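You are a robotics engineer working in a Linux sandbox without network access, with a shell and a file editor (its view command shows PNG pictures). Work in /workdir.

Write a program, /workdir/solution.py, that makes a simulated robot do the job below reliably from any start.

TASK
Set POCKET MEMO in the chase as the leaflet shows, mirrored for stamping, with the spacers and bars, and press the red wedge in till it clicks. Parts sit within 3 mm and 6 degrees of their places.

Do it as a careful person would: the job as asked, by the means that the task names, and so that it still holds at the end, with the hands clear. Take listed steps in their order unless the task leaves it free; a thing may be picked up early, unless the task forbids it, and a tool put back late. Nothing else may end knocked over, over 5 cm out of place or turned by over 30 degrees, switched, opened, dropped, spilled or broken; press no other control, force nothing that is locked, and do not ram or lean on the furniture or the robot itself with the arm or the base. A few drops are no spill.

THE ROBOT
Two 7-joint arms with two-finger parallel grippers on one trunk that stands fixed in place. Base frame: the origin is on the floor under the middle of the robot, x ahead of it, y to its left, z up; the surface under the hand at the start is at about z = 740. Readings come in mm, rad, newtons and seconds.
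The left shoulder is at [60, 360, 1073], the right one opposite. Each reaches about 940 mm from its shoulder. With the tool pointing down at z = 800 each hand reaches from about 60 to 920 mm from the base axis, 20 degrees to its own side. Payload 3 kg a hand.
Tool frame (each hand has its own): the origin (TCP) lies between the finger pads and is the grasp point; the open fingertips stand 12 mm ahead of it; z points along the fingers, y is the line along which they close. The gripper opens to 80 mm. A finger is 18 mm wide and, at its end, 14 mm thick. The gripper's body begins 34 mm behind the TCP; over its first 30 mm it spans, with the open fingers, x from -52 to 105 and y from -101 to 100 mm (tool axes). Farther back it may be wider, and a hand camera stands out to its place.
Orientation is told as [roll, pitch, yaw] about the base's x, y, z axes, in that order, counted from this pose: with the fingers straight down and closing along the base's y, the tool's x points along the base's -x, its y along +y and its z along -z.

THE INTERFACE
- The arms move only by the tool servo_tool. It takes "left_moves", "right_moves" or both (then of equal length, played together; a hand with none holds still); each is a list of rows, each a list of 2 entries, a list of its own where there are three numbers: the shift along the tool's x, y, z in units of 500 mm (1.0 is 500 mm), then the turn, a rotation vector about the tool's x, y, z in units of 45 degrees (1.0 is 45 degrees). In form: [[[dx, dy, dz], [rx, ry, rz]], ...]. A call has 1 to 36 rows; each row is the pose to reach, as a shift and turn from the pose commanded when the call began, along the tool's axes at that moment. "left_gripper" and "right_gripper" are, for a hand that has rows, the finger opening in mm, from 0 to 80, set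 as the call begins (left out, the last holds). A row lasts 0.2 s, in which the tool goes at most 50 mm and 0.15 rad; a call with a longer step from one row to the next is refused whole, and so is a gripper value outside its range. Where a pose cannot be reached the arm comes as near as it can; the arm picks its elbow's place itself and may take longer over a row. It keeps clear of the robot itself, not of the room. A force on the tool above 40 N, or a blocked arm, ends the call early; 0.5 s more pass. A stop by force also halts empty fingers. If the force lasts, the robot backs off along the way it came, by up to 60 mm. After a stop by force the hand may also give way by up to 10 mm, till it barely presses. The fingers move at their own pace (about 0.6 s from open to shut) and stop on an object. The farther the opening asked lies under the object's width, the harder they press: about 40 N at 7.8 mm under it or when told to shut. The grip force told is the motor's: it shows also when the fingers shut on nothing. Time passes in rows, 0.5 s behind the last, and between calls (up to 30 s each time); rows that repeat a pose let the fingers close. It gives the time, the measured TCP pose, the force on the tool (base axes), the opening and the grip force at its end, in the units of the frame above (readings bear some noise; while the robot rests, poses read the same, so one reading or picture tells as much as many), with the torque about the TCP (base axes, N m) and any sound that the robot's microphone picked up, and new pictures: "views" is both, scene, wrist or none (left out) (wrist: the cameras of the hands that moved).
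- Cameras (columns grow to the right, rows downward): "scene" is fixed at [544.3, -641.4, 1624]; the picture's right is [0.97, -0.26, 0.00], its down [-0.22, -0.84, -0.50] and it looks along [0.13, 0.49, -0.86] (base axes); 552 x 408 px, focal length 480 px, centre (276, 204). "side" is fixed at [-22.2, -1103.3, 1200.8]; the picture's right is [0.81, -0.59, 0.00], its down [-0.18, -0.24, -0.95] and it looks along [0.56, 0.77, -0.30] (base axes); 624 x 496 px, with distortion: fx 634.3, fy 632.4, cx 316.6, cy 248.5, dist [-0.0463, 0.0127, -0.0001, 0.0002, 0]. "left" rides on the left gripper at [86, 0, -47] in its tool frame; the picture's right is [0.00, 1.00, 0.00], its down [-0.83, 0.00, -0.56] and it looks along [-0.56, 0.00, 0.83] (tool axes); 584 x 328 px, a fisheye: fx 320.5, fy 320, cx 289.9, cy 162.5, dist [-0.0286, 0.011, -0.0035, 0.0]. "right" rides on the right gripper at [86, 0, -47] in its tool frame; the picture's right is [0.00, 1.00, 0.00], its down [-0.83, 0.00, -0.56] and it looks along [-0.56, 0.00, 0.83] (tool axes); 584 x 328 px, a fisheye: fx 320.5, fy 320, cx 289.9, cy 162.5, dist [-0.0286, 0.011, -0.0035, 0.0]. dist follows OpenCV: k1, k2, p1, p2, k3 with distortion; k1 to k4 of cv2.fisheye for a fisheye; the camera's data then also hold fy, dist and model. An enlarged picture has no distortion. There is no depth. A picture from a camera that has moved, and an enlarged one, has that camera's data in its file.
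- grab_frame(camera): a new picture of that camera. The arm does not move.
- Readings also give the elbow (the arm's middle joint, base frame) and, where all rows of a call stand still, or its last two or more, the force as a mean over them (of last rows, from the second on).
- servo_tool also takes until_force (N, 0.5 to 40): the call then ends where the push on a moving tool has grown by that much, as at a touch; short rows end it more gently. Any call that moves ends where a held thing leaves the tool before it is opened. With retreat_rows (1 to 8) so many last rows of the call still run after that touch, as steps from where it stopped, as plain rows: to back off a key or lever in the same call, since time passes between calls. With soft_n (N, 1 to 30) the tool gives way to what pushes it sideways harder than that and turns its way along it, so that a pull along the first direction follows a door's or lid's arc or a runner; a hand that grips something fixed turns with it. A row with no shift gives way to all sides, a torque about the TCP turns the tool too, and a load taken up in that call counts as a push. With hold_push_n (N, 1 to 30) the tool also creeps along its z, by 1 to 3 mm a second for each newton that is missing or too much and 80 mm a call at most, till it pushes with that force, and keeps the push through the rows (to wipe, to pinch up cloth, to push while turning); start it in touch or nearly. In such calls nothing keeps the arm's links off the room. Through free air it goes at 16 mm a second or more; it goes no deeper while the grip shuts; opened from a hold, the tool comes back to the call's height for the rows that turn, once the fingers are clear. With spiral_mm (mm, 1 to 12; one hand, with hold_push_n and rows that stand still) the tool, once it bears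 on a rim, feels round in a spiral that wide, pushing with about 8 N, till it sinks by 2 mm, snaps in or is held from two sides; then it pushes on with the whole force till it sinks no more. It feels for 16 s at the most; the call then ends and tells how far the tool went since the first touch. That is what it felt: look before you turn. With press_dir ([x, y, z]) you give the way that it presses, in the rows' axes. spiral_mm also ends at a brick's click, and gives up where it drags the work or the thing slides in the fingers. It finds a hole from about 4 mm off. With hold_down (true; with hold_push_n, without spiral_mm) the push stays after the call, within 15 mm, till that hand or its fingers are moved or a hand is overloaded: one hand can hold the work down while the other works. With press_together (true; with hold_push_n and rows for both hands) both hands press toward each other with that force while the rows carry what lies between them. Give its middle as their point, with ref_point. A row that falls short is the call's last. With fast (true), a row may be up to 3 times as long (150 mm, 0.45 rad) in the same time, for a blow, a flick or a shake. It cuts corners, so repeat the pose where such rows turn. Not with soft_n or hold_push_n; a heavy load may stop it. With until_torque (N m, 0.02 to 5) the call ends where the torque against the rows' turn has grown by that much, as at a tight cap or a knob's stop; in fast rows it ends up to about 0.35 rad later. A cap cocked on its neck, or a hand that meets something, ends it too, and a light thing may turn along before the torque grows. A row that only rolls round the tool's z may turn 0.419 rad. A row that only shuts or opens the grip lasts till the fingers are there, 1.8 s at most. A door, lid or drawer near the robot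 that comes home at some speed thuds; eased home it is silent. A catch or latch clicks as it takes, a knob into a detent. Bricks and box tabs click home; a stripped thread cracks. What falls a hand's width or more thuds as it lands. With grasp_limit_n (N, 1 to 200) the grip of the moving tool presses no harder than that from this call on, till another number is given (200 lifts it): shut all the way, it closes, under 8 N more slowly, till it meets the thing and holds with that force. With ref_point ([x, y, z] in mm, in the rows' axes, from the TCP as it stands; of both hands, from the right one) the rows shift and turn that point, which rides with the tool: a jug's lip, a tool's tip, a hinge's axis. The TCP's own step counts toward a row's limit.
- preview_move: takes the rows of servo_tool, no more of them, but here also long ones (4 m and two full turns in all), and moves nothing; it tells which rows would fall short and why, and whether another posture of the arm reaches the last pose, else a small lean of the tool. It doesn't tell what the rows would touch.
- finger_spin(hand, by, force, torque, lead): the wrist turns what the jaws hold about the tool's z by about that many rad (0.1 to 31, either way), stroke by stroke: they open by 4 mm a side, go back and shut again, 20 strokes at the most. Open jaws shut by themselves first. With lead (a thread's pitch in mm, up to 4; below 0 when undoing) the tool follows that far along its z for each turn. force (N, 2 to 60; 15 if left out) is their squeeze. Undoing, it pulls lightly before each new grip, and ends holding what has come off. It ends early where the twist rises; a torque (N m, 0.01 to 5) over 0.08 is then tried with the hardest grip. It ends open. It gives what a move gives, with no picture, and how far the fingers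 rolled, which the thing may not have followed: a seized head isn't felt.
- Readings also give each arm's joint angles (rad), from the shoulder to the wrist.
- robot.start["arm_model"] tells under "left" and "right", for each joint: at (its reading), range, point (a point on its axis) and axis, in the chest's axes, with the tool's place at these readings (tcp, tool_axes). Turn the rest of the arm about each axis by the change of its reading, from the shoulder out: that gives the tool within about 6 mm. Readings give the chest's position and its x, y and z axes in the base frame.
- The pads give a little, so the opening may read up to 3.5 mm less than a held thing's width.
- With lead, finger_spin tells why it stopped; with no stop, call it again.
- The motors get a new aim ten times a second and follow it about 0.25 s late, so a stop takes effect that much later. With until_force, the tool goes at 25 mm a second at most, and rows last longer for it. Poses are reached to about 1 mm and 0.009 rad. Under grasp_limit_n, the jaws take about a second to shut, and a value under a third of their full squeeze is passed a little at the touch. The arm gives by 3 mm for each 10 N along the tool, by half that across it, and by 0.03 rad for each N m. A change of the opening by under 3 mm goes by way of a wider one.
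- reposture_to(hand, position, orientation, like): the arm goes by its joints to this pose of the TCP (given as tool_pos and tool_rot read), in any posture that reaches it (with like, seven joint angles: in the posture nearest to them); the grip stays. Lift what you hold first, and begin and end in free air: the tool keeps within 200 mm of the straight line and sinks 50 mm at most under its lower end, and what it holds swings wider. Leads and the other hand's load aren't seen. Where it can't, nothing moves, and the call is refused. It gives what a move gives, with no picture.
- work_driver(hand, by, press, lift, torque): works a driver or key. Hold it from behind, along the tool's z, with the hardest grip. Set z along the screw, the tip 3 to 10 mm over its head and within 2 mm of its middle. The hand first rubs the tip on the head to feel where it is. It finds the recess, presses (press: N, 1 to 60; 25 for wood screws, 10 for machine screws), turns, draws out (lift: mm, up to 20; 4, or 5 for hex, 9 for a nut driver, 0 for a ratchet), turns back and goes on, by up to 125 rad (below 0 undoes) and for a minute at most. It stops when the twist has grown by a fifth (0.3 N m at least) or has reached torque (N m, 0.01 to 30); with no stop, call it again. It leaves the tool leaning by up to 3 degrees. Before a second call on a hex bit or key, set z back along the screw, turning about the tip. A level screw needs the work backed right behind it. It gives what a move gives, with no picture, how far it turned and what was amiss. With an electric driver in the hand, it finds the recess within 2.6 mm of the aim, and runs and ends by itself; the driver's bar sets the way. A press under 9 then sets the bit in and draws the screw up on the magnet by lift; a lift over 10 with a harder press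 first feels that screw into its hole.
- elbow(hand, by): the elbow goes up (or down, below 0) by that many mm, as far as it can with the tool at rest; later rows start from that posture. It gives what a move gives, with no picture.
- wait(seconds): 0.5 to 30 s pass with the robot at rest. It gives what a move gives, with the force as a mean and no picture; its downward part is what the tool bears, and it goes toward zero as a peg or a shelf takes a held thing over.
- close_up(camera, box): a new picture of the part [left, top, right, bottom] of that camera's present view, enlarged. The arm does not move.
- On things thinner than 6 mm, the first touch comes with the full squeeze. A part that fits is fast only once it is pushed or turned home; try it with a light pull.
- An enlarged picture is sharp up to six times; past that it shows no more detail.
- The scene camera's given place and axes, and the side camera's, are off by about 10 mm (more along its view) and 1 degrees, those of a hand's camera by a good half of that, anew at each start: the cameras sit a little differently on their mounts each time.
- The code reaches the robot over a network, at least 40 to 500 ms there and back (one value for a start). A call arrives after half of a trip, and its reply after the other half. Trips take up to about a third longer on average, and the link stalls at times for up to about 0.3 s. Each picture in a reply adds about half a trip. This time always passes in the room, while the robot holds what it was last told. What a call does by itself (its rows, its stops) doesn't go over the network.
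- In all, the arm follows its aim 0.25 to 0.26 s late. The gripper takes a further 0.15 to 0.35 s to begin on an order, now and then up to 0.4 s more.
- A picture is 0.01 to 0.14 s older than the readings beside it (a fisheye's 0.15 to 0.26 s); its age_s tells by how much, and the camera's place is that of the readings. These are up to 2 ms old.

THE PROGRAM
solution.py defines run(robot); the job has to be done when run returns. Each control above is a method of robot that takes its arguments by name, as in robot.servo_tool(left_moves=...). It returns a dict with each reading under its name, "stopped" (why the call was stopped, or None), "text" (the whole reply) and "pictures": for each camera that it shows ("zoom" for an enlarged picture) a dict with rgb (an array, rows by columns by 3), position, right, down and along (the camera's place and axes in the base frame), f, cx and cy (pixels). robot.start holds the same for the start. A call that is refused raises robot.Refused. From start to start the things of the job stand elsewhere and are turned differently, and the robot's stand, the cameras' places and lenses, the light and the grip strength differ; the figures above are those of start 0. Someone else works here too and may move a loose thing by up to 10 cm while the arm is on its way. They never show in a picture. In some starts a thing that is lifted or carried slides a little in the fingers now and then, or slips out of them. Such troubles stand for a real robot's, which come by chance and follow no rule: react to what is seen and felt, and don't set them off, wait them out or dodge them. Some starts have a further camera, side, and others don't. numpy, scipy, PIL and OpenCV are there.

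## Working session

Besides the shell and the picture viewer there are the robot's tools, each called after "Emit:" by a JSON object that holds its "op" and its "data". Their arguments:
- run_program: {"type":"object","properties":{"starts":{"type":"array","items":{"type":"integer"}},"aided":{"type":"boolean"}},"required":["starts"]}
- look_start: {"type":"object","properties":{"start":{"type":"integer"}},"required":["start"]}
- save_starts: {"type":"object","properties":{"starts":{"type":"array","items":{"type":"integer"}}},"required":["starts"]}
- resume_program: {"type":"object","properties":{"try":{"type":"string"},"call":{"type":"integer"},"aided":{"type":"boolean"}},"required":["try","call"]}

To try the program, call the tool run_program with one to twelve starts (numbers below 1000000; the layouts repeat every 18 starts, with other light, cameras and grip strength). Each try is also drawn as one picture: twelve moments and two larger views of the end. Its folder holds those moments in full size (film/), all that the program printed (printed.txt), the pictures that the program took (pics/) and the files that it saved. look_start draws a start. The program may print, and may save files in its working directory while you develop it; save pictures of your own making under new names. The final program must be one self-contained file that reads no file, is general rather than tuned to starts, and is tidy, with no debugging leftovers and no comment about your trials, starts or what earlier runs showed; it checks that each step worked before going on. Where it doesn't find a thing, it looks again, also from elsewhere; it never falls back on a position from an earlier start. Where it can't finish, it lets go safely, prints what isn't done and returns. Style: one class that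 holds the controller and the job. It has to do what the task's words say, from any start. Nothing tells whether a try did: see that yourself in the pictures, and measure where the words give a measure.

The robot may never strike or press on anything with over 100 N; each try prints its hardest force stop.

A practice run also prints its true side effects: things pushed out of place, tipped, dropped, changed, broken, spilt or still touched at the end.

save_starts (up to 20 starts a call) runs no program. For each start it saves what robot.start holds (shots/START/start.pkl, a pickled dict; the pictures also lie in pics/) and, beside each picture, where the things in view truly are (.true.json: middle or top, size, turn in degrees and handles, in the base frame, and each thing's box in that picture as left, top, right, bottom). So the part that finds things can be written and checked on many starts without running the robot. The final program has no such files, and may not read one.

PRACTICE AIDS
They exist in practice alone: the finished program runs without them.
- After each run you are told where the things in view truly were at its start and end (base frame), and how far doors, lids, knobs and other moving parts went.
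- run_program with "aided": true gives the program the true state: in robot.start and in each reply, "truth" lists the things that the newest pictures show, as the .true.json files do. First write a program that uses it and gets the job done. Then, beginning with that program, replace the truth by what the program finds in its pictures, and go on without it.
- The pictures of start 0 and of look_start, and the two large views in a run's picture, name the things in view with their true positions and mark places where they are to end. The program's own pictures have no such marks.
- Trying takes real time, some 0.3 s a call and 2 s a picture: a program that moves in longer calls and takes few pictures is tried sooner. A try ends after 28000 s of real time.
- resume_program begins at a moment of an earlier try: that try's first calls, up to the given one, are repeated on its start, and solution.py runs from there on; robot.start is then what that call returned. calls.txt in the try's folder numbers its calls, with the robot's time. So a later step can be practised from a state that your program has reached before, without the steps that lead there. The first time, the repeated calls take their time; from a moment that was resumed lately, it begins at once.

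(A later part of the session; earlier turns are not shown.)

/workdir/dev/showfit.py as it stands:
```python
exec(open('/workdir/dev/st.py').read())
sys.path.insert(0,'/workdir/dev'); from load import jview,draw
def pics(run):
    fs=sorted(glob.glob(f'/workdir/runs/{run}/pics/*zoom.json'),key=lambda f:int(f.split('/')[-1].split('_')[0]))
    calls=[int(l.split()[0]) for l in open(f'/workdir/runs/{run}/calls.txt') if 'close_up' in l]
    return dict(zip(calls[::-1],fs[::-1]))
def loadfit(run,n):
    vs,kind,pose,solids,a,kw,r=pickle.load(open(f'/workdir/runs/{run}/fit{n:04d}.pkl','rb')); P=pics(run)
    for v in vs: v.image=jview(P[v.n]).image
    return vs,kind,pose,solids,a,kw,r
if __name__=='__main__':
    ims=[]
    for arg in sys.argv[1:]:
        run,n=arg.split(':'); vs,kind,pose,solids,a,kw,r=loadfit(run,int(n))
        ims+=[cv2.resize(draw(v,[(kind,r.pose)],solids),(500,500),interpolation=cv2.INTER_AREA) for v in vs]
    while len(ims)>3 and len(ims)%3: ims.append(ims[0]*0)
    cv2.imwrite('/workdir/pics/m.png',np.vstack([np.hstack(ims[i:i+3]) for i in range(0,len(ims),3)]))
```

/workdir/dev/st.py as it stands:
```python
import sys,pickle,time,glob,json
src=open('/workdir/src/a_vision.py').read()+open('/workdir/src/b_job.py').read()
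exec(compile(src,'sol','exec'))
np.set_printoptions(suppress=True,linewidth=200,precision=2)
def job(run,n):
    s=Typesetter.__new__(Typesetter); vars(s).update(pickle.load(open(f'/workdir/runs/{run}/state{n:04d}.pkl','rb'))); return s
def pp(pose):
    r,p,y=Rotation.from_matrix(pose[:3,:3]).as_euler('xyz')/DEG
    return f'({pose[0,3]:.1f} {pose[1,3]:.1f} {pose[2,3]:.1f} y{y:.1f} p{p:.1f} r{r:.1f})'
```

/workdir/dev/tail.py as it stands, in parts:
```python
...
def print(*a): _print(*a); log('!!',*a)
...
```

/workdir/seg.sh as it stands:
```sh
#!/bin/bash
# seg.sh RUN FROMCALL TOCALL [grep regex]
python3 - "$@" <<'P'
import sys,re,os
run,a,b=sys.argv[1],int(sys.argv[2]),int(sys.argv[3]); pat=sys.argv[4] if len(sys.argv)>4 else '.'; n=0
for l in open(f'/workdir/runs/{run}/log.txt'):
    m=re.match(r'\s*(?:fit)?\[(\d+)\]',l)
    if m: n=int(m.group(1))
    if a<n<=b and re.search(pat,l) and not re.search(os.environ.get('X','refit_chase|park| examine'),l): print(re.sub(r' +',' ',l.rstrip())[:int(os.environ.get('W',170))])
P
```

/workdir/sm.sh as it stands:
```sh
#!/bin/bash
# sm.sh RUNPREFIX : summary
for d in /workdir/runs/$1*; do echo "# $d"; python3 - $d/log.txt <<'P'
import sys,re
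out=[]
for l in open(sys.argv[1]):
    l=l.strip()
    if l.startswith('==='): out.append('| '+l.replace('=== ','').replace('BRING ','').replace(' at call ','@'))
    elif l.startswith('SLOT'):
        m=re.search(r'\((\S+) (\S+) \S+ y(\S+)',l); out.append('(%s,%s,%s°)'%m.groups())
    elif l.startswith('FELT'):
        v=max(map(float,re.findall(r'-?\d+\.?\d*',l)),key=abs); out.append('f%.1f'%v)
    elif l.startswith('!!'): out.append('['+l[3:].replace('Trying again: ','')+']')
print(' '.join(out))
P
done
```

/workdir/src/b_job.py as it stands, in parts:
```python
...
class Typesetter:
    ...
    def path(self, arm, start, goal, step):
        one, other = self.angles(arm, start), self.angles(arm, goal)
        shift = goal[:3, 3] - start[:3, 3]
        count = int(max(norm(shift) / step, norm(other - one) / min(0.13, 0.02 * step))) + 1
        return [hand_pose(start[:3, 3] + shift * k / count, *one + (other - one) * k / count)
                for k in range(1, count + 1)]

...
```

```bash
cd /workdir && ./sm.sh 033_start14 | cut -c1-900; ./sm.sh 033_start7 | cut -c1-1100; n=$(grep -n "not in the fingers" runs/033_start14/log.txt | head -1 | cut -d: -f1); sed -n "$((n-6)),$((n+32))p" runs/033_start14/log.txt | cut -c1-170
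```

```text
# /workdir/runs/033_start14
| P@68 | P@85 f0.2 (-0.4,-0.1,-0.0°) | O@110 f-0.6 (-0.2,0.0,0.1°) | C@134 | C@153 f-0.2 (0.4,-0.6,-0.0°) | K@179 | K@197 f0.8 (-0.2,-0.2,0.2°) | E@221 f0.8 (-0.4,-0.0,-0.1°) | T@249 f1.2 (-0.9,0.1,0.5°) | wide bar@280 f0.1 (-0.7,0.5,0.1°) | spacer@312 f0.4 (-1.1,0.1,0.0°) (-1.0,-0.1,0.4°) | M@351 f0.1 (-0.6,-0.0,0.3°) | E@379 f0.3 (-0.5,-0.0,0.0°) | M@411 f2.7 (-0.9,-0.0,0.2°) (-0.2,0.0,0.1°) | O@450 [the O is not in the fingers as it should be.] | O@467 [the O is not in the fingers as it should be.] | O@487 [the O is not in the fingers as it should be.] | O@506 [the O is not in the fingers as it should be.] | O@525 [the O is not in the fingers as it should be.] | O@546 [the O is not in the fingers as it should be.] | O@564 [the O is not in the fingers as it should be.] | O@582 [the O is not in the fingers as it should be.] | O@603 [the O is not in the fingers as it should be.] | O@623 
# /workdir/runs/033_start7
| P@68 | P@86 f0.4 (-0.4,-0.3,0.1°) | O@110 f0.2 (-0.1,-0.1,0.3°) | C@134 f0.1 (-2.3,-0.1,-0.5°) (0.1,0.0,0.2°) | K@169 f0.0 (0.1,0.0,0.2°) | E@192 f-0.2 (-0.6,0.3,-1.2°) | T@219 f0.3 (-0.8,-1.0,0.5°) | wide bar@246 f0.5 (0.9,1.1,0.1°) | spacer@280 f-0.0 (0.3,0.1,0.4°) | M@307 | M@325 f0.0 (-0.7,-0.1,0.0°) | E@354 | E@375 f-0.7 (0.3,0.1,0.4°) | M@404 f-0.2 (0.3,-0.0,-0.0°) | O@435 f0.1 (0.0,0.0,-3.8°) | spacer@463 f0.5 (-1.0,-0.4,-0.2°) | narrow bar@495 | narrow bar@512 [the narrow bar met something on its way into the chase.] | narrow bar@536 [the narrow bar met something on its way into the chase.] | narrow bar@559 [the narrow bar met something on its way into the chase.] | narrow bar@583 [the narrow bar met something on its way into the chase.] | narrow bar@606 [the narrow bar met something on its way into the chase.]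 | narrow bar@628 [the narrow bar met something on its way into the chase.] | narrow bar@652 [the narrow bar met something on its way into the chase.] | narrow bar@673 [the narrow bar met something on its way into the chase.] | narrow bar@695 [the narrow bar met somet
   fit[455] recognise O (916.5 -273.5 751.3 y-78.2 p0.3 r-0.1) d[-0.2 -0.1 -0.1] share 0.97/0.53/111 true [917.0, -273.0] z[740.0, 763.0] y-78.0 t0
[457] t902 r steer (893.8 -272.6 810.4 y-114.3 p45.0 r-0.2) e[-1.   1.  -1.3] F[-0.4, 0.7, -0.7] w80.0 E-347/-0.2 
   fit[458] take O (917.1 -273.6 751.3 y-78.3 p0.3 r-0.1) d[ 0.6 -0.1  0. ] share 1.00/0.56/63 true [917.0, -273.0] z[740.0, 763.0] y-78.0 t0
[459] t904 r take (894.4 -272.6 774.9 y-114.5 p45.0 r-0.2) e[-0.7  0.2 -0.7] F[-0.2, 0.4, 0.0] w80.0 E-348/-0.2 
[460] t907 r take (894.4 -272.6 758.9 y-114.5 p45.0 r-0.2) e[-0.1  0.2 -0.2] F[0.4, -0.3, 0.2] w80.0 E-355/-0.2 
[461] t909 r take (894.4 -272.6 758.9 y-114.5 p45.0 r-0.2) e[-0.   0.2 -0. ] F[-0.1, 0.2, 0.3] w27.2 E-352/-0.2 
!! Trying again: the O is not in the fingers as it should be.
[462] t912 r recover (894.4 -272.6 810.4 y-114.5 p45.0 r-0.2) e[0.6 0.  0. ] F[-0.5, 0.2, -1.2] w27.2 E-347/-0.2 
[463] t914 r steer (894.4 -272.4 810.4 y-114.3 p45.0 r0.0) e[ 1.6 -0.5 -0.2] F[0.6, 0.2, 0.2] w27.2 E-348/-0.2 
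[464] t916 r put_down (894.4 -272.4 768.9 y-114.3 p45.0 r0.0) e[0.9 0.  1.6] F[0.5, -0.2, -1.1] w27.2 E-352/-0.2 
[465] t919 r put_down (894.4 -272.4 756.9 y-114.3 p45.0 r0.0) e[1.  0.1 2.4] F[-0.5, 0.6, 2.2] w27.2 E-354/-0.2 
[466] t922 r put_down (894.4 -272.4 756.9 y-114.3 p45.0 r0.0) e[ 1.  -0.2  2.4] F[0.8, 1.0, 0.1] w36.3 E-358/-0.2 
[467] t924 r put_down (890.0 -282.1 810.5 y-114.3 p45.0 r0.0) e[-0.   0.6 -0.4] F[0.6, 0.0, -0.1] w36.3 E-348/-0.2 
=== BRING O at call 467
[469] t937 r steer (844.3 -270.2 869.5 y-174.3 p28.0 r0.0) e[ 0.6  0.9 -3.5] F[-0.2, -0.3, -0.1] w80.4 E-398/0.4 
[472] t941 r steer (851.4 -339.6 868.5 y-174.3 p28.0 r0.0) e[0.9 0.2 0.7] F[0.1, -0.2, 0.0] w80.4 E-436/0.5 
   fit[473] recognise O (899.1 -264.3 751.8 y-85.7 p-0.0 r-0.1) d[-0.1 -0.3  0.4] share 0.92/0.57/111 true [899.0, -264.0] z[740.0, 763.0] y-86.0 t0
[475] t958 r steer (894.6 -271.6 810.4 y-121.8 p45.0 r-0.1) e[ 0.1  0.2 -1. ] F[-1.2, -0.3, -0.3] w42.9 E-328/-0.3 
   fit[476] take O (899.2 -264.4 751.8 y-85.9 p-0.0 r-0.1) d[ 0.2 -0.   0. ] share 1.00/0.59/48 true [899.0, -264.0] z[740.0, 763.0] y-86.0 t0
[477] t960 r take (894.8 -271.6 775.3 y-122.0 p45.0 r-0.1) e[-2.4  0.5 -0.1] F[1.2, -1.1, -0.5] w42.9 E-329/-0.3 
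[478] t962 r take (894.8 -271.6 775.3 y-122.0 p45.0 r-0.1) e[ 0.7 -0.3  0.8] F[0.0, -0.6, 0.3] w42.9 E-331/-0.3 
[479] t963 r take (894.8 -271.6 775.3 y-122.0 p45.0 r-0.1) e[ 0.7 -0.3  0.7] F[0.5, -0.1, 0.6] w42.9 E-331/-0.3 
[480] t965 r take (894.8 -271.6 759.3 y-122.0 p45.0 r-0.1) e[1.5 0.2 0. ] F[0.9, -0.1, 0.8] w42.9 E-333/-0.3 
[481] t968 r take (894.8 -271.6 759.3 y-122.0 p45.0 r-0.1) e[1.6 0.3 0.3] F[0.4, 0.2, 0.9] w27.9 E-333/-0.3 
!! Trying again: the O is not in the fingers as it should be.
[482] t970 r recover (894.8 -271.6 810.4 y-122.0 p45.0 r-0.1) e[0.9 1.4 1.1] F[0.6, -0.1, -0.5] w27.9 E-329/-0.3 
[483] t972 r steer (896.4 -271.3 810.4 y-121.5 p45.3 r0.0) e[0.4 0.8 0.6] F[0.0, 0.2, -0.8] w27.9 E-330/-0.3 
[484] t974 r put_down (896.4 -271.3 769.6 y-121.5 p45.3 r0.0) e[1.  0.3 1.1] F[-0.3, -0.5, -1.2] w27.9 E-333/-0.3 
[485] t978 r put_down (896.4 -271.3 757.6 y-121.5 p45.3 r0.0) e[0.5 0.6 2.1] F[0.2, 0.2, 1.3] w27.9 E-338/-0.2 
[486] t980 r put_down (896.4 -271.3 757.6 y-121.5 p45.3 r0.0) e[0.4 0.5 0.7] F[-0.1, -0.2, 0.6] w35.8 E-337/-0.2 
[487] t982 r put_down (890.8 -280.4 810.4 y-121.5 p45.3 r0.0) e[0.4 0.8 0.7] F[-0.2, 0.5, 0.1] w35.8 E-333/-0.3 
=== BRING O at call 487
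[489] t996 r steer (846.5 -263.6 870.0 y178.5 p28.0 r0.0) e[2.7 0.3 1. ] F[0.0, -0.2, 0.3] w79.9 E-373/0.3 
[492] t999 r steer (845.5 -333.5 870.3 y178.5 p28.0 r0.0) e[ 1.7 -1.3 -2.3] F[0.2, -0.4, 0.5] w79.9 E-410/0.3 
   fit[493] recognise O (900.5 -264.3 752.1 y-86.4 p0.3 r-0.1) d[-0.1 -0.1  0.7] share 0.97/0.60/111 true [901.0, -264.0] z[740.0, 763.0] y-86.0 t0
[495] t1017 r steer (895.9 -271.5 810.4 y-122.4 p45.0 r-0.1) e[-0.  -0.2  2.4] F[0.0, 0.4, -0.5] w43.0 E-321/-0.4 
   fit[496] take O (901.0 -264.8 752.1 y-86.6 p0.3 r-0.1) d[ 0.5 -0.4  0. ] share 1.00/0.62/48 true [901.0, -264.0] z[740.0, 763.0] y-86.0 t0
[497] t1019 r take (896.4 -271.9 775.6 y-122.6 p45.0 r-0.1) e[-0.9  0.6 -0.4] F[0.2, -0.7, -0.8] w43.0 E-327/-0.3 
[498] t1020 r take (896.4 -271.9 775.6 y-122.6 p45.0 r-0.1) e[ 0.1  0.2 -0.4] F[-0.4, 0.8, -0.3] w43.0 E-325/-0.3 
```

```bash
cd /workdir && X=zzz ./seg.sh 033_start7 444 463 | grep -v refit; X=zzz ./seg.sh 033_start7 474 496| grep -v refit;  X=zzz ./seg.sh 033_start7 524 532| grep -v refit; python3 - <<'E'
import sys; sys.path.insert(0,'/workdir/dev')
from showfit import *
P=pics('033_start7'); ks=[k for k in sorted(P) if 455<k<560]; print(ks)
E
```

```text
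[445] t773 l take (681.9 -87.7 767.7 y9.8 p-0.3 r-0.2) e[ 1.2 0.2 -0.9] F[0.6, -0.4, 0.4] w36.6 E183/0.1
[446] t775 l take (681.9 -87.7 767.7 y9.8 p-0.3 r-0.2) e[ 1.2 0.2 -0.8] F[-0.1, 0.2, 0.6] w21.3 E183/0.1
[447] t780 l steer (563.7 0.6 818.3 y-90.0 p0.0 r0.0) e[ 0.6 -0.5 0.1] F[0.0, -0.5, 0.1] w21.3 E282/0.5
 fit[448] view_held O (564.4 -2.1 803.4 y-90.1 p-0.7 r0.1) d[ 0.1 -0.8 -0.3] share 1.00/0.70/63 true [564.0, -2.0] z[791.0, 815.0] y-90.0 t1
[450] t781 l set_sort (554.5 4.9 800.8 y-90.0 p0.8 r-0.1) e[ 0.9 -1.1 -0.6] F[0.3, 0.8, -1.3] w21.3 E279/0.4
[451] t782 l set_sort (554.5 4.9 800.8 y-90.0 p0.8 r-0.1) e[-0.1 -0.1 -0.7] F[-0.5, 0.0, -1.8] w21.3 E277/0.4
[452] t785 l set_sort (554.5 4.9 776.0 y-90.0 p0.8 r-0.1) e[ 0.2 0.4 -0.9] F[-0.8, -0.4, 0.3] w21.3 E274/0.4
[453] t788 l feel (554.4 -5.6 776.0 y-90.0 p0.8 r-0.1) e[-0. 4.7 -0.9] F[0.3, 0.5, -0.2] w21.3 E271/0.4 STOP row 14 (left hand): touch
 FELT [ 0.1 -0. -0. ]
[454] t789 l set_sort (554.4 -1.3 776.0 y-90.0 p0.8 r-0.1) e[ 0.1 0.3 -0.1] F[0.6, 3.5, -0.8] w21.3 E270/0.4
[455] t791 l release (554.4 -1.3 776.0 y-90.0 p0.8 r-0.1) e[-0.1 -0.7 -0.2] F[0.4, 0.6, 0.1] w28.3 E270/0.4
[456] t792 l release (554.4 -1.3 788.3 y-90.0 p0.8 r-0.1) e[ 1.2 -0.5 0.3] F[0.0, 0.2, 0.1] w28.3 E272/0.4
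[457] t794 l steer (525.5 -2.4 790.3 y-90.1 p0.0 r0.0) e[ 1. -0.8 0.1] F[0.2, 0.0, -0.1] w0.1 E273/0.4
[458] t796 l push (525.5 -2.4 774.3 y-90.1 p0.0 r0.0) e[-0.5 -0.3 -0.1] F[0.2, 0.4, -0.2] w0.1 E271/0.4
[459] t799 l push (540.0 -2.5 774.3 y-90.1 p0.0 r0.0) e[-0.7 0.7 0.5] F[-0.5, -0.2, 0.6] w0.1 E268/0.4
[460] t800 l push (537.0 -2.4 774.3 y-90.1 p0.0 r0.0) e[-0.3 0. 0.4] F[0.1, 0.2, 0.6] w0.1 E270/0.4
[461] t802 l steer (569.9 -59.8 851.7 y-90.1 p14.0 r0.0) e[-1.7 -1.2 2.4] F[0.2, 1.0, 0.1] w79.5 E224/0.4
 fit[463] check_slot O (563.4 -2.2 759.3 y-93.8 p-0.0 r-0.0) d[-0.1 0.3 0. ] share 0.79/0.48/48 true [564.0, -2.0] z[748.0, 771.0] y-90.0 t0
 fit[463] check_slot O (563.4 -2.2 759.3 y-94.2 p-0.0 r0.0) d[-0.1 0.3 0. ] share 0.77/0.48/48 true [564.0, -2.0] z[748.0, 771.0] y-90.0 t0
 fit[463] check_slot O (563.4 -2.2 759.3 y-94.3 p-0.0 r0.0) d[3.9 0.3 0. ] share 0.79/0.47/48 true [564.0, -2.0] z[748.0, 771.0] y-90.0 t0
 SLOT O (0.0 0.0 0.0 y-3.8 p-0.0 r-0.0) ('vs true', [-0.6, -0.2], -90.0, 0, [748.0, 771.0])
=== BRING spacer at call 463
[475] t821 r take (540.7 -310.8 767.3 y36.1 p0.1 r-0.0) e[ 0.2 -0.4 0.3] F[0.2, 0.9, -0.6] w35.8 E-354/0.1
[476] t823 r take (540.7 -310.8 767.3 y36.1 p0.1 r-0.0) e[ 0.2 -0.4 0.3] F[0.6, 0.5, 0.0] w20.8 E-354/0.1
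[477] t828 r steer (563.3 20.2 818.3 y90.0 p0.0 r0.0) e[-2.1 -0.8 2.1] F[0.0, -0.2, 0.1] w20.8 E-258/0.4
 fit[478] view_held spacer (561.1 13.5 804.8 y-89.7 p0.7 r-0.2) d[-0. 1.3 -0.7] share 0.97/0.62/29 true [561.0, 12.0] z[797.0, 814.0] y90.0 t0
[480] t829 r set_sort (540.0 18.0 798.4 y90.5 p0.8 r0.0) e[-0.2 -0.6 -0.5] F[-1.0, -0.2, -0.3] w20.8 E-253/0.3
[481] t832 r set_sort (540.0 18.0 775.9 y90.5 p0.8 r0.0) e[-0.1 -0.1 0.1] F[-0.2, 0.9, -1.1] w20.8 E-245/0.3
[482] t834 r feel (539.9 25.4 775.9 y90.5 p0.8 r0.0) e[ 0.1 -4. -0.5] F[0.3, -1.1, 0.2] w20.8 E-246/0.3 STOP row 10 (right hand): touch
 FELT [ 0.5 -0. 0. ]
[483] t835 r set_sort (540.0 21.4 775.9 y90.5 p0.8 r0.0) e[-0.1 0.1 -0.5] F[-0.4, -0.3, -0.3] w20.8 E-246/0.3
[484] t837 r set_sort (552.7 21.0 775.9 y90.5 p0.8 r0.0) e[ 0.2 0.3 -0.3] F[-0.1, 0.7, 0.9] w20.8 E-244/0.3
[485] t838 r set_sort (554.7 21.1 775.9 y90.5 p0.8 r0.0) e[-0.8 -0.1 0.5] F[0.4, -0.2, 0.0] w20.8 E-244/0.3
[486] t840 r set_sort (554.7 21.1 775.9 y90.5 p0.8 r0.0) e[ 0. -0.1 0.4] F[0.0, 0.3, 0.2] w20.8 E-247/0.3
[487] t841 r release (554.7 21.1 775.9 y90.5 p0.8 r0.0) e[0. 1.1 0.2] F[-0.2, -0.4, -0.4] w27.9 E-247/0.3
[488] t843 r release (554.7 21.1 788.3 y90.5 p0.8 r0.0) e[ 0.6 -0.2 -0.4] F[-0.3, -0.4, 0.4] w27.9 E-249/0.3
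[489] t844 r steer (525.7 12.6 790.3 y90.5 p0.0 r0.0) e[0.4 0.9 0.6] F[-0.8, -0.4, 0.2] w0.0 E-255/0.3
[490] t846 r push (525.7 12.6 774.3 y90.5 p0.0 r0.0) e[ 0.5 0.2 -0.2] F[-0.1, 0.4, -0.7] w0.0 E-249/0.3
[491] t850 r push (540.2 12.7 774.3 y90.5 p0.0 r0.0) e[-0.5 0.2 -0.7] F[-1.9, 1.9, -0.1] w0.0 E-249/0.3
[492] t850 r push (537.2 12.7 774.3 y90.5 p0.0 r0.0) e[ 0.4 0.2 -0.7] F[-0.3, 0.5, -0.2] w0.0 E-247/0.3
[493] t852 r steer (570.3 -0.2 851.7 y90.5 p14.0 r0.0) e[ 1.3 -0.4 -0.5] F[-0.1, 0.8, -0.1] w79.6 E-242/0.3
 fit[495] check_slot spacer (563.3 13.9 756.8 y-90.2 p-0.0 r-0.0) d[-0.4 1. 0. ] share 1.00/0.94/12 true [564.0, 14.0] z[748.0, 765.0] y90.0 t0
 fit[495] check_slot spacer (563.3 13.9 756.8 y-90.2 p-0.0 r-0.0) d[-0.4 1. 0. ] share 1.00/0.94/12 true [564.0, 14.0] z[748.0, 765.0] y90.0 t0
 fit[495] check_slot spacer (563.3 13.9 756.8 y-90.2 p-0.0 r-0.0) d[3.6 1. 0. ] share 1.00/0.94/12 true [564.0, 14.0] z[748.0, 765.0] y90.0 t0
 SLOT spacer (-1.0 -0.4 0.0 y-0.2 p-0.0 r-0.0) ('vs true', [-0.7, -0.1], 90.0, 0, [748.0, 765.0])
=== BRING narrow bar at call 495
[496] t856 r steer (502.0 -401.6 865.5 y50.5 p28.0 r-0.0) e[-2.6 -0.1 -0.1] F[-0.2, -0.1, -0.2] w79.6 E-357/-0.0
 fit[525] view_held narrow bar (546.9 -30.5 804.4 y-89.9 p0.0 r0.1) d[-0.1 0.8 -0.1] share 0.95/0.77/21 true [547.0, -31.0] z[797.0, 811.0] y90.0 t1
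[527] t908 r tilt_in (540.1 22.0 805.1 y89.8 p-5.0 r0.0) e[ 0.5 -1. 1. ] F[0.3, -0.7, -1.0] w8.8 E-261/0.4
[528] t909 r tilt_in (540.1 22.0 805.1 y89.8 p-5.0 r0.0) e[ 0.3 -1. -0. ] F[0.0, -0.2, 0.2] w8.8 E-259/0.4
[529] t910 r tilt_in (540.1 22.0 805.1 y89.8 p-5.0 r0.0) e[-0.6 0.6 0.2] F[-0.6, 0.1, -0.8] w8.8 E-259/0.4
[530] t912 r tilt_in (547.1 21.8 783.6 y89.8 p-5.3 r-0.0) e[-7. 1.6 9.5] F[0.4, 0.9, 0.3] w8.8 E-258/0.3 STOP row 7 (right hand): touch
!! Trying again: the narrow bar met something on its way into the chase.
[531] t913 r recover (540.1 23.4 810.3 y89.6 p-5.1 r-0.1) e[-0.2 0. -0.5] F[0.2, 0.6, -0.1] w8.8 E-262/0.4
[532] t918 r steer (372.5 0.6 810.3 y179.9 p0.2 r0.2) e[0.9 0.1 0.9] F[0.4, 0.6, -0.9] w8.8 E-294/0.7
[462, 463, 467, 468, 470, 472, 478, 479, 494, 495, 497, 498, 500, 502, 514, 515, 517, 519, 525, 526, 538, 539, 541, 543, 549, 550]
```

```bash
cd /workdir && python3 dev/showfit.py 033_start7:463 033_start7:479 033_start7:494 033_start7:526
```

```text
(no output)
```

View /workdir/pics/m.png

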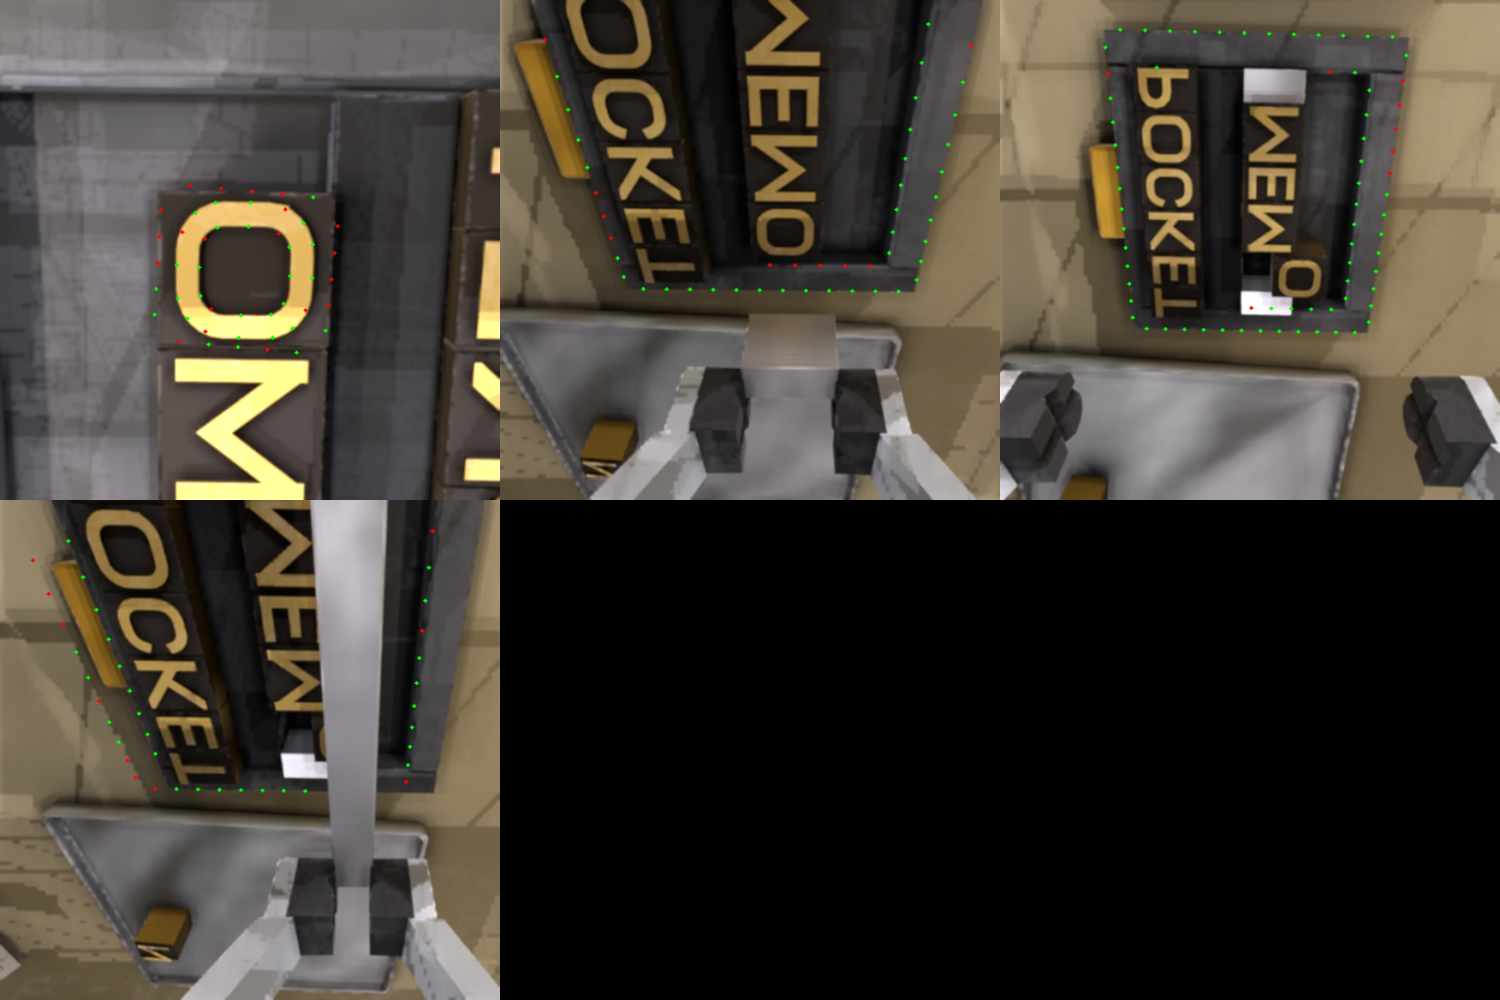

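```bash
cd /workdir && X=zzz ./seg.sh 033_start7 525 526; for p in "6:met something" "9:does not sit" "11:too early" "16:met something"; do r=033_start${p%%:*}; n=$(grep -n "${p#*:}" runs/$r/log.txt | head -1 | cut -d: -f1); echo "## $r"; sed -n "$((n-16)),$((n))p" runs/$r/log.txt | grep -v "take\|recognise" | sed 's/ E-\?[0-9]*\/[-.0-9]*//; s/  */ /g' | cut -c1-150 | tail -11; done
```

```text
 fit[526] refit_chase chase (569.9 -29.9 748.3 y-90.2 p-0.0 r0.0) d[-0.2 0. 0. ] share 0.95/0.52/38 true [577.0, -30.0] z[740.0, 759.0] y-90.0 t0
 fit[526] refit_chase chase (582.0 -30.0 748.3 y-89.9 p-0.0 r0.0) d[11.9 -0. 0. ] share 0.79/0.40/39 true [577.0, -30.0] z[740.0, 759.0] y-90.0 t0
## 033_start6
 fit[309] refit_chase chase (670.1 20.2 748.4 y-90.0 p-0.0 r0.0) d[-0.1 -0.1 -0. ] share 0.89/0.54/79 true [677.0, 20.0] z[740.0, 759.0] y-90.0 t0
[310] t657 l tilt_in (660.6 17.0 797.5 y-90.0 p-5.2 r0.0) e[ 0.2 -1.2 -0.1] F[-0.1, 0.6, -0.3] w15.3 
[311] t658 l tilt_in (660.6 17.0 797.5 y-90.0 p-5.2 r0.0) e[-0.4 -0.6 -0.4] F[0.2, 0.4, 0.4] w15.3 
[312] t661 l tilt_in (660.6 17.1 775.8 y-90.0 p-5.5 r0.0) e[-0.5 -0.5 -0.5] F[0.8, 0.6, 0.0] w15.3 
[313] t664 l feel (660.6 26.5 775.8 y-90.0 p-5.5 r0.0) e[-0.4 -4. -1. ] F[0.1, -0.6, -1.0] w15.3 STOP row 11 (left hand): touch
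 FELT [ 0.5 -0. -0. ]
[314] t666 l tilt_in (660.6 22.5 775.7 y-90.0 p-5.5 r0.0) e[ 0.4 -1.1 0.3] F[-0.9, -0.3, -0.4] w15.3 
[315] t667 l tilt_in (660.6 22.5 775.7 y-90.0 p-5.5 r0.0) e[-0.2 -0.1 -1.2] F[0.1, 0.0, -0.2] w15.3 
[316] t668 l tilt_in (660.6 22.5 775.7 y-90.0 p-5.5 r0.0) e[-0.1 0. 0.2] F[0.1, -0.9, -1.5] w15.3 
[317] t670 l tilt_in (660.6 20.6 767.6 y-90.0 p0.1 r0.0) e[-0.6 0.9 5.9] F[-0.5, -1.7, 0.0] w15.3 STOP row 4 (left hand): touch
!! Trying again: the wide bar met something on its way into the chase.
## 033_start9
[387] t763 l push (625.8 -73.1 774.2 y-89.7 p0.0 r0.0) e[-0.9 0.2 0.8] F[0.7, -0.5, 0.4] w0.1 
[388] t766 l push (640.3 -73.0 774.2 y-89.7 p0.0 r0.0) e[-0.6 -0.3 -0.1] F[-1.1, 0.3, 1.4] w0.1 
[389] t768 l push (637.3 -73.1 774.2 y-89.7 p0.0 r0.0) e[-0.9 -0.2 0.2] F[0.2, 0.1, 0.0] w0.1 
[390] t770 l steer (670.4 -97.4 854.5 y-89.7 p7.0 r0.0) e[-2.4 -1. -1. ] F[-0.9, -0.2, -0.4] w79.6 
 fit[391] refit_chase chase (670.2 -80.0 748.2 y-89.8 p-0.0 r0.0) d[-0.1 0.6 0. ] share 0.99/0.55/74 true [677.0, -80.0] z[740.0, 759.0] y-90.0 t0
 fit[391] refit_chase chase (670.2 -80.0 748.2 y-89.8 p-0.0 r0.0) d[-0.1 0.6 0. ] share 0.99/0.55/74 true [677.0, -80.0] z[740.0, 759.0] y-90.0 t0
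 fit[392] check_slot M (663.4 -73.1 759.2 y-90.6 p0.0 r0.0) d[-0.3 -0.1 0. ] share 0.48/0.20/65 true [651.0, -72.0] z[748.0, 771.0] y-90.0 t0
 fit[392] check_slot M (663.4 -73.1 759.2 y-90.5 p0.0 r0.0) d[-0.4 -0.2 0. ] share 0.45/0.20/65 true [651.0, -72.0] z[748.0, 771.0] y-90.0 t0
 fit[392] check_slot M (651.0 -72.7 759.2 y-91.7 p-0.0 r-0.0) d[-8.8 0.2 0. ] share 0.83/0.42/65 true [651.0, -72.0] z[748.0, 771.0] y-90.0 t0
 SLOT M (0.4 -12.7 0.0 y-1.9 p-0.0 r-0.0) ('vs true', [-0.0, -0.7], -90.0, 0, [748.0, 771.0])
!! Trying again: the M does not sit in its place.
## 033_start11
[557] t1089 r steer (648.5 -289.0 810.2 y-0.1 p0.1 r0.0) e[-0.9 0.7 -0.3] F[-0.5, 0.1, 0.5] w64.3 
[565] t1104 r steer (533.5 70.5 818.2 y-0.1 p0.0 r0.0) e[-0.5 -0.7 2. ] F[0.5, 0.6, -0.5] w49.0 
 fit[566] view_held wedge (537.4 69.8 808.7 y-90.2 p0.1 r-0.2) d[ 2.3 -0.1 -1.3] share 0.83/0.47/42 true [535.0, 70.0] z[801.0, 818.0] y90.0 t0
 fit[567] refit_chase chase (570.5 70.2 748.2 y-90.1 p-0.0 r-0.0) d[ 0.5 -0.2 0. ] share 0.86/0.54/57 true [577.0, 70.0] z[740.0, 759.0] y-90.0 t0
 fit[567] refit_chase chase (570.6 70.2 748.2 y-90.1 p-0.0 r-0.0) d[ 0.5 -0.2 0. ] share 0.86/0.56/57 true [577.0, 70.0] z[740.0, 759.0] y-90.0 t0
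[568] t1107 r set_wedge (529.0 70.3 793.9 y-0.1 p-0.3 r-0.0) e[-0.4 0.7 -0.4] F[0.3, -0.5, -0.2] w49.0 
[569] t1109 r set_wedge (529.0 70.3 781.9 y-0.1 p-0.3 r-0.0) e[ 1. 0.8 -0.7] F[-0.4, 0.2, -1.0] w49.0 
[570] t1112 r feel (529.0 70.3 773.4 y-0.1 p-0.3 r-0.0) e[2.2 0. 0.7] F[1.4, 0.3, 0.4] w49.0 STOP row 13 (right hand): touch
!! Trying again: the wedge came to rest too early.
## 033_start16
[230] t506 r steer (497.9 47.3 869.7 y150.0 p28.0 r0.0) e[-1.4 -0.4 0.1] F[0.0, -0.2, 0.4] w79.8 
[232] t509 r steer (484.6 35.2 980.4 y150.0 p28.0 r0.0) e[-1.1 1. -0.6] F[0.0, -0.4, 1.0] w79.8 
[234] t516 l steer (507.1 -44.6 810.4 y59.9 p0.0 r-0.2) e[-0.9 0.1 0.5] F[0.4, 0.4, -0.3] w36.1 
[239] t530 l steer (651.4 15.6 818.4 y-90.1 p0.0 r0.0) e[ 0.8 -0.7 -0.7] F[0.2, -0.6, -0.2] w21.1 
 fit[240] view_held T (652.3 8.8 803.1 y-90.0 p0.4 r-0.0) d[ 0.1 -0.1 0.7] share 1.00/0.70/20 true [652.0, 11.0] z[792.0, 816.0] y-90.0 t0
 fit[241] refit_chase chase (619.9 -30.9 747.8 y-90.5 p0.0 r-0.0) d[ 0. -1. 0.] share 0.85/0.42/73 true [627.0, -30.0] z[740.0, 759.0] y-90.0 t0
 fit[241] refit_chase chase (620.0 -31.1 747.8 y-90.3 p-0.0 r-0.0) d[ 0.1 -1.2 0. ] share 0.82/0.45/73 true [627.0, -30.0] z[740.0, 759.0] y-90.0 t0
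[242] t532 l set_sort (627.9 12.3 800.3 y-90.2 p-0.2 r-0.1) e[-0.9 -2.1 -0.6] F[0.3, 0.4, 0.1] w21.1 
[243] t534 l set_sort (627.9 12.3 800.3 y-90.2 p-0.2 r-0.1) e[ 0.3 -0.1 0.5] F[0.6, 0.9, -0.2] w21.1 
[244] t537 l set_sort (627.9 12.3 774.6 y-90.2 p-0.2 r-0.1) e[-0.1 -0.9 7.7] F[-0.7, 0.2, -0.1] w21.1 STOP row 9 (left hand): touch
!! Trying again: the T met something on its way into the chase.
```

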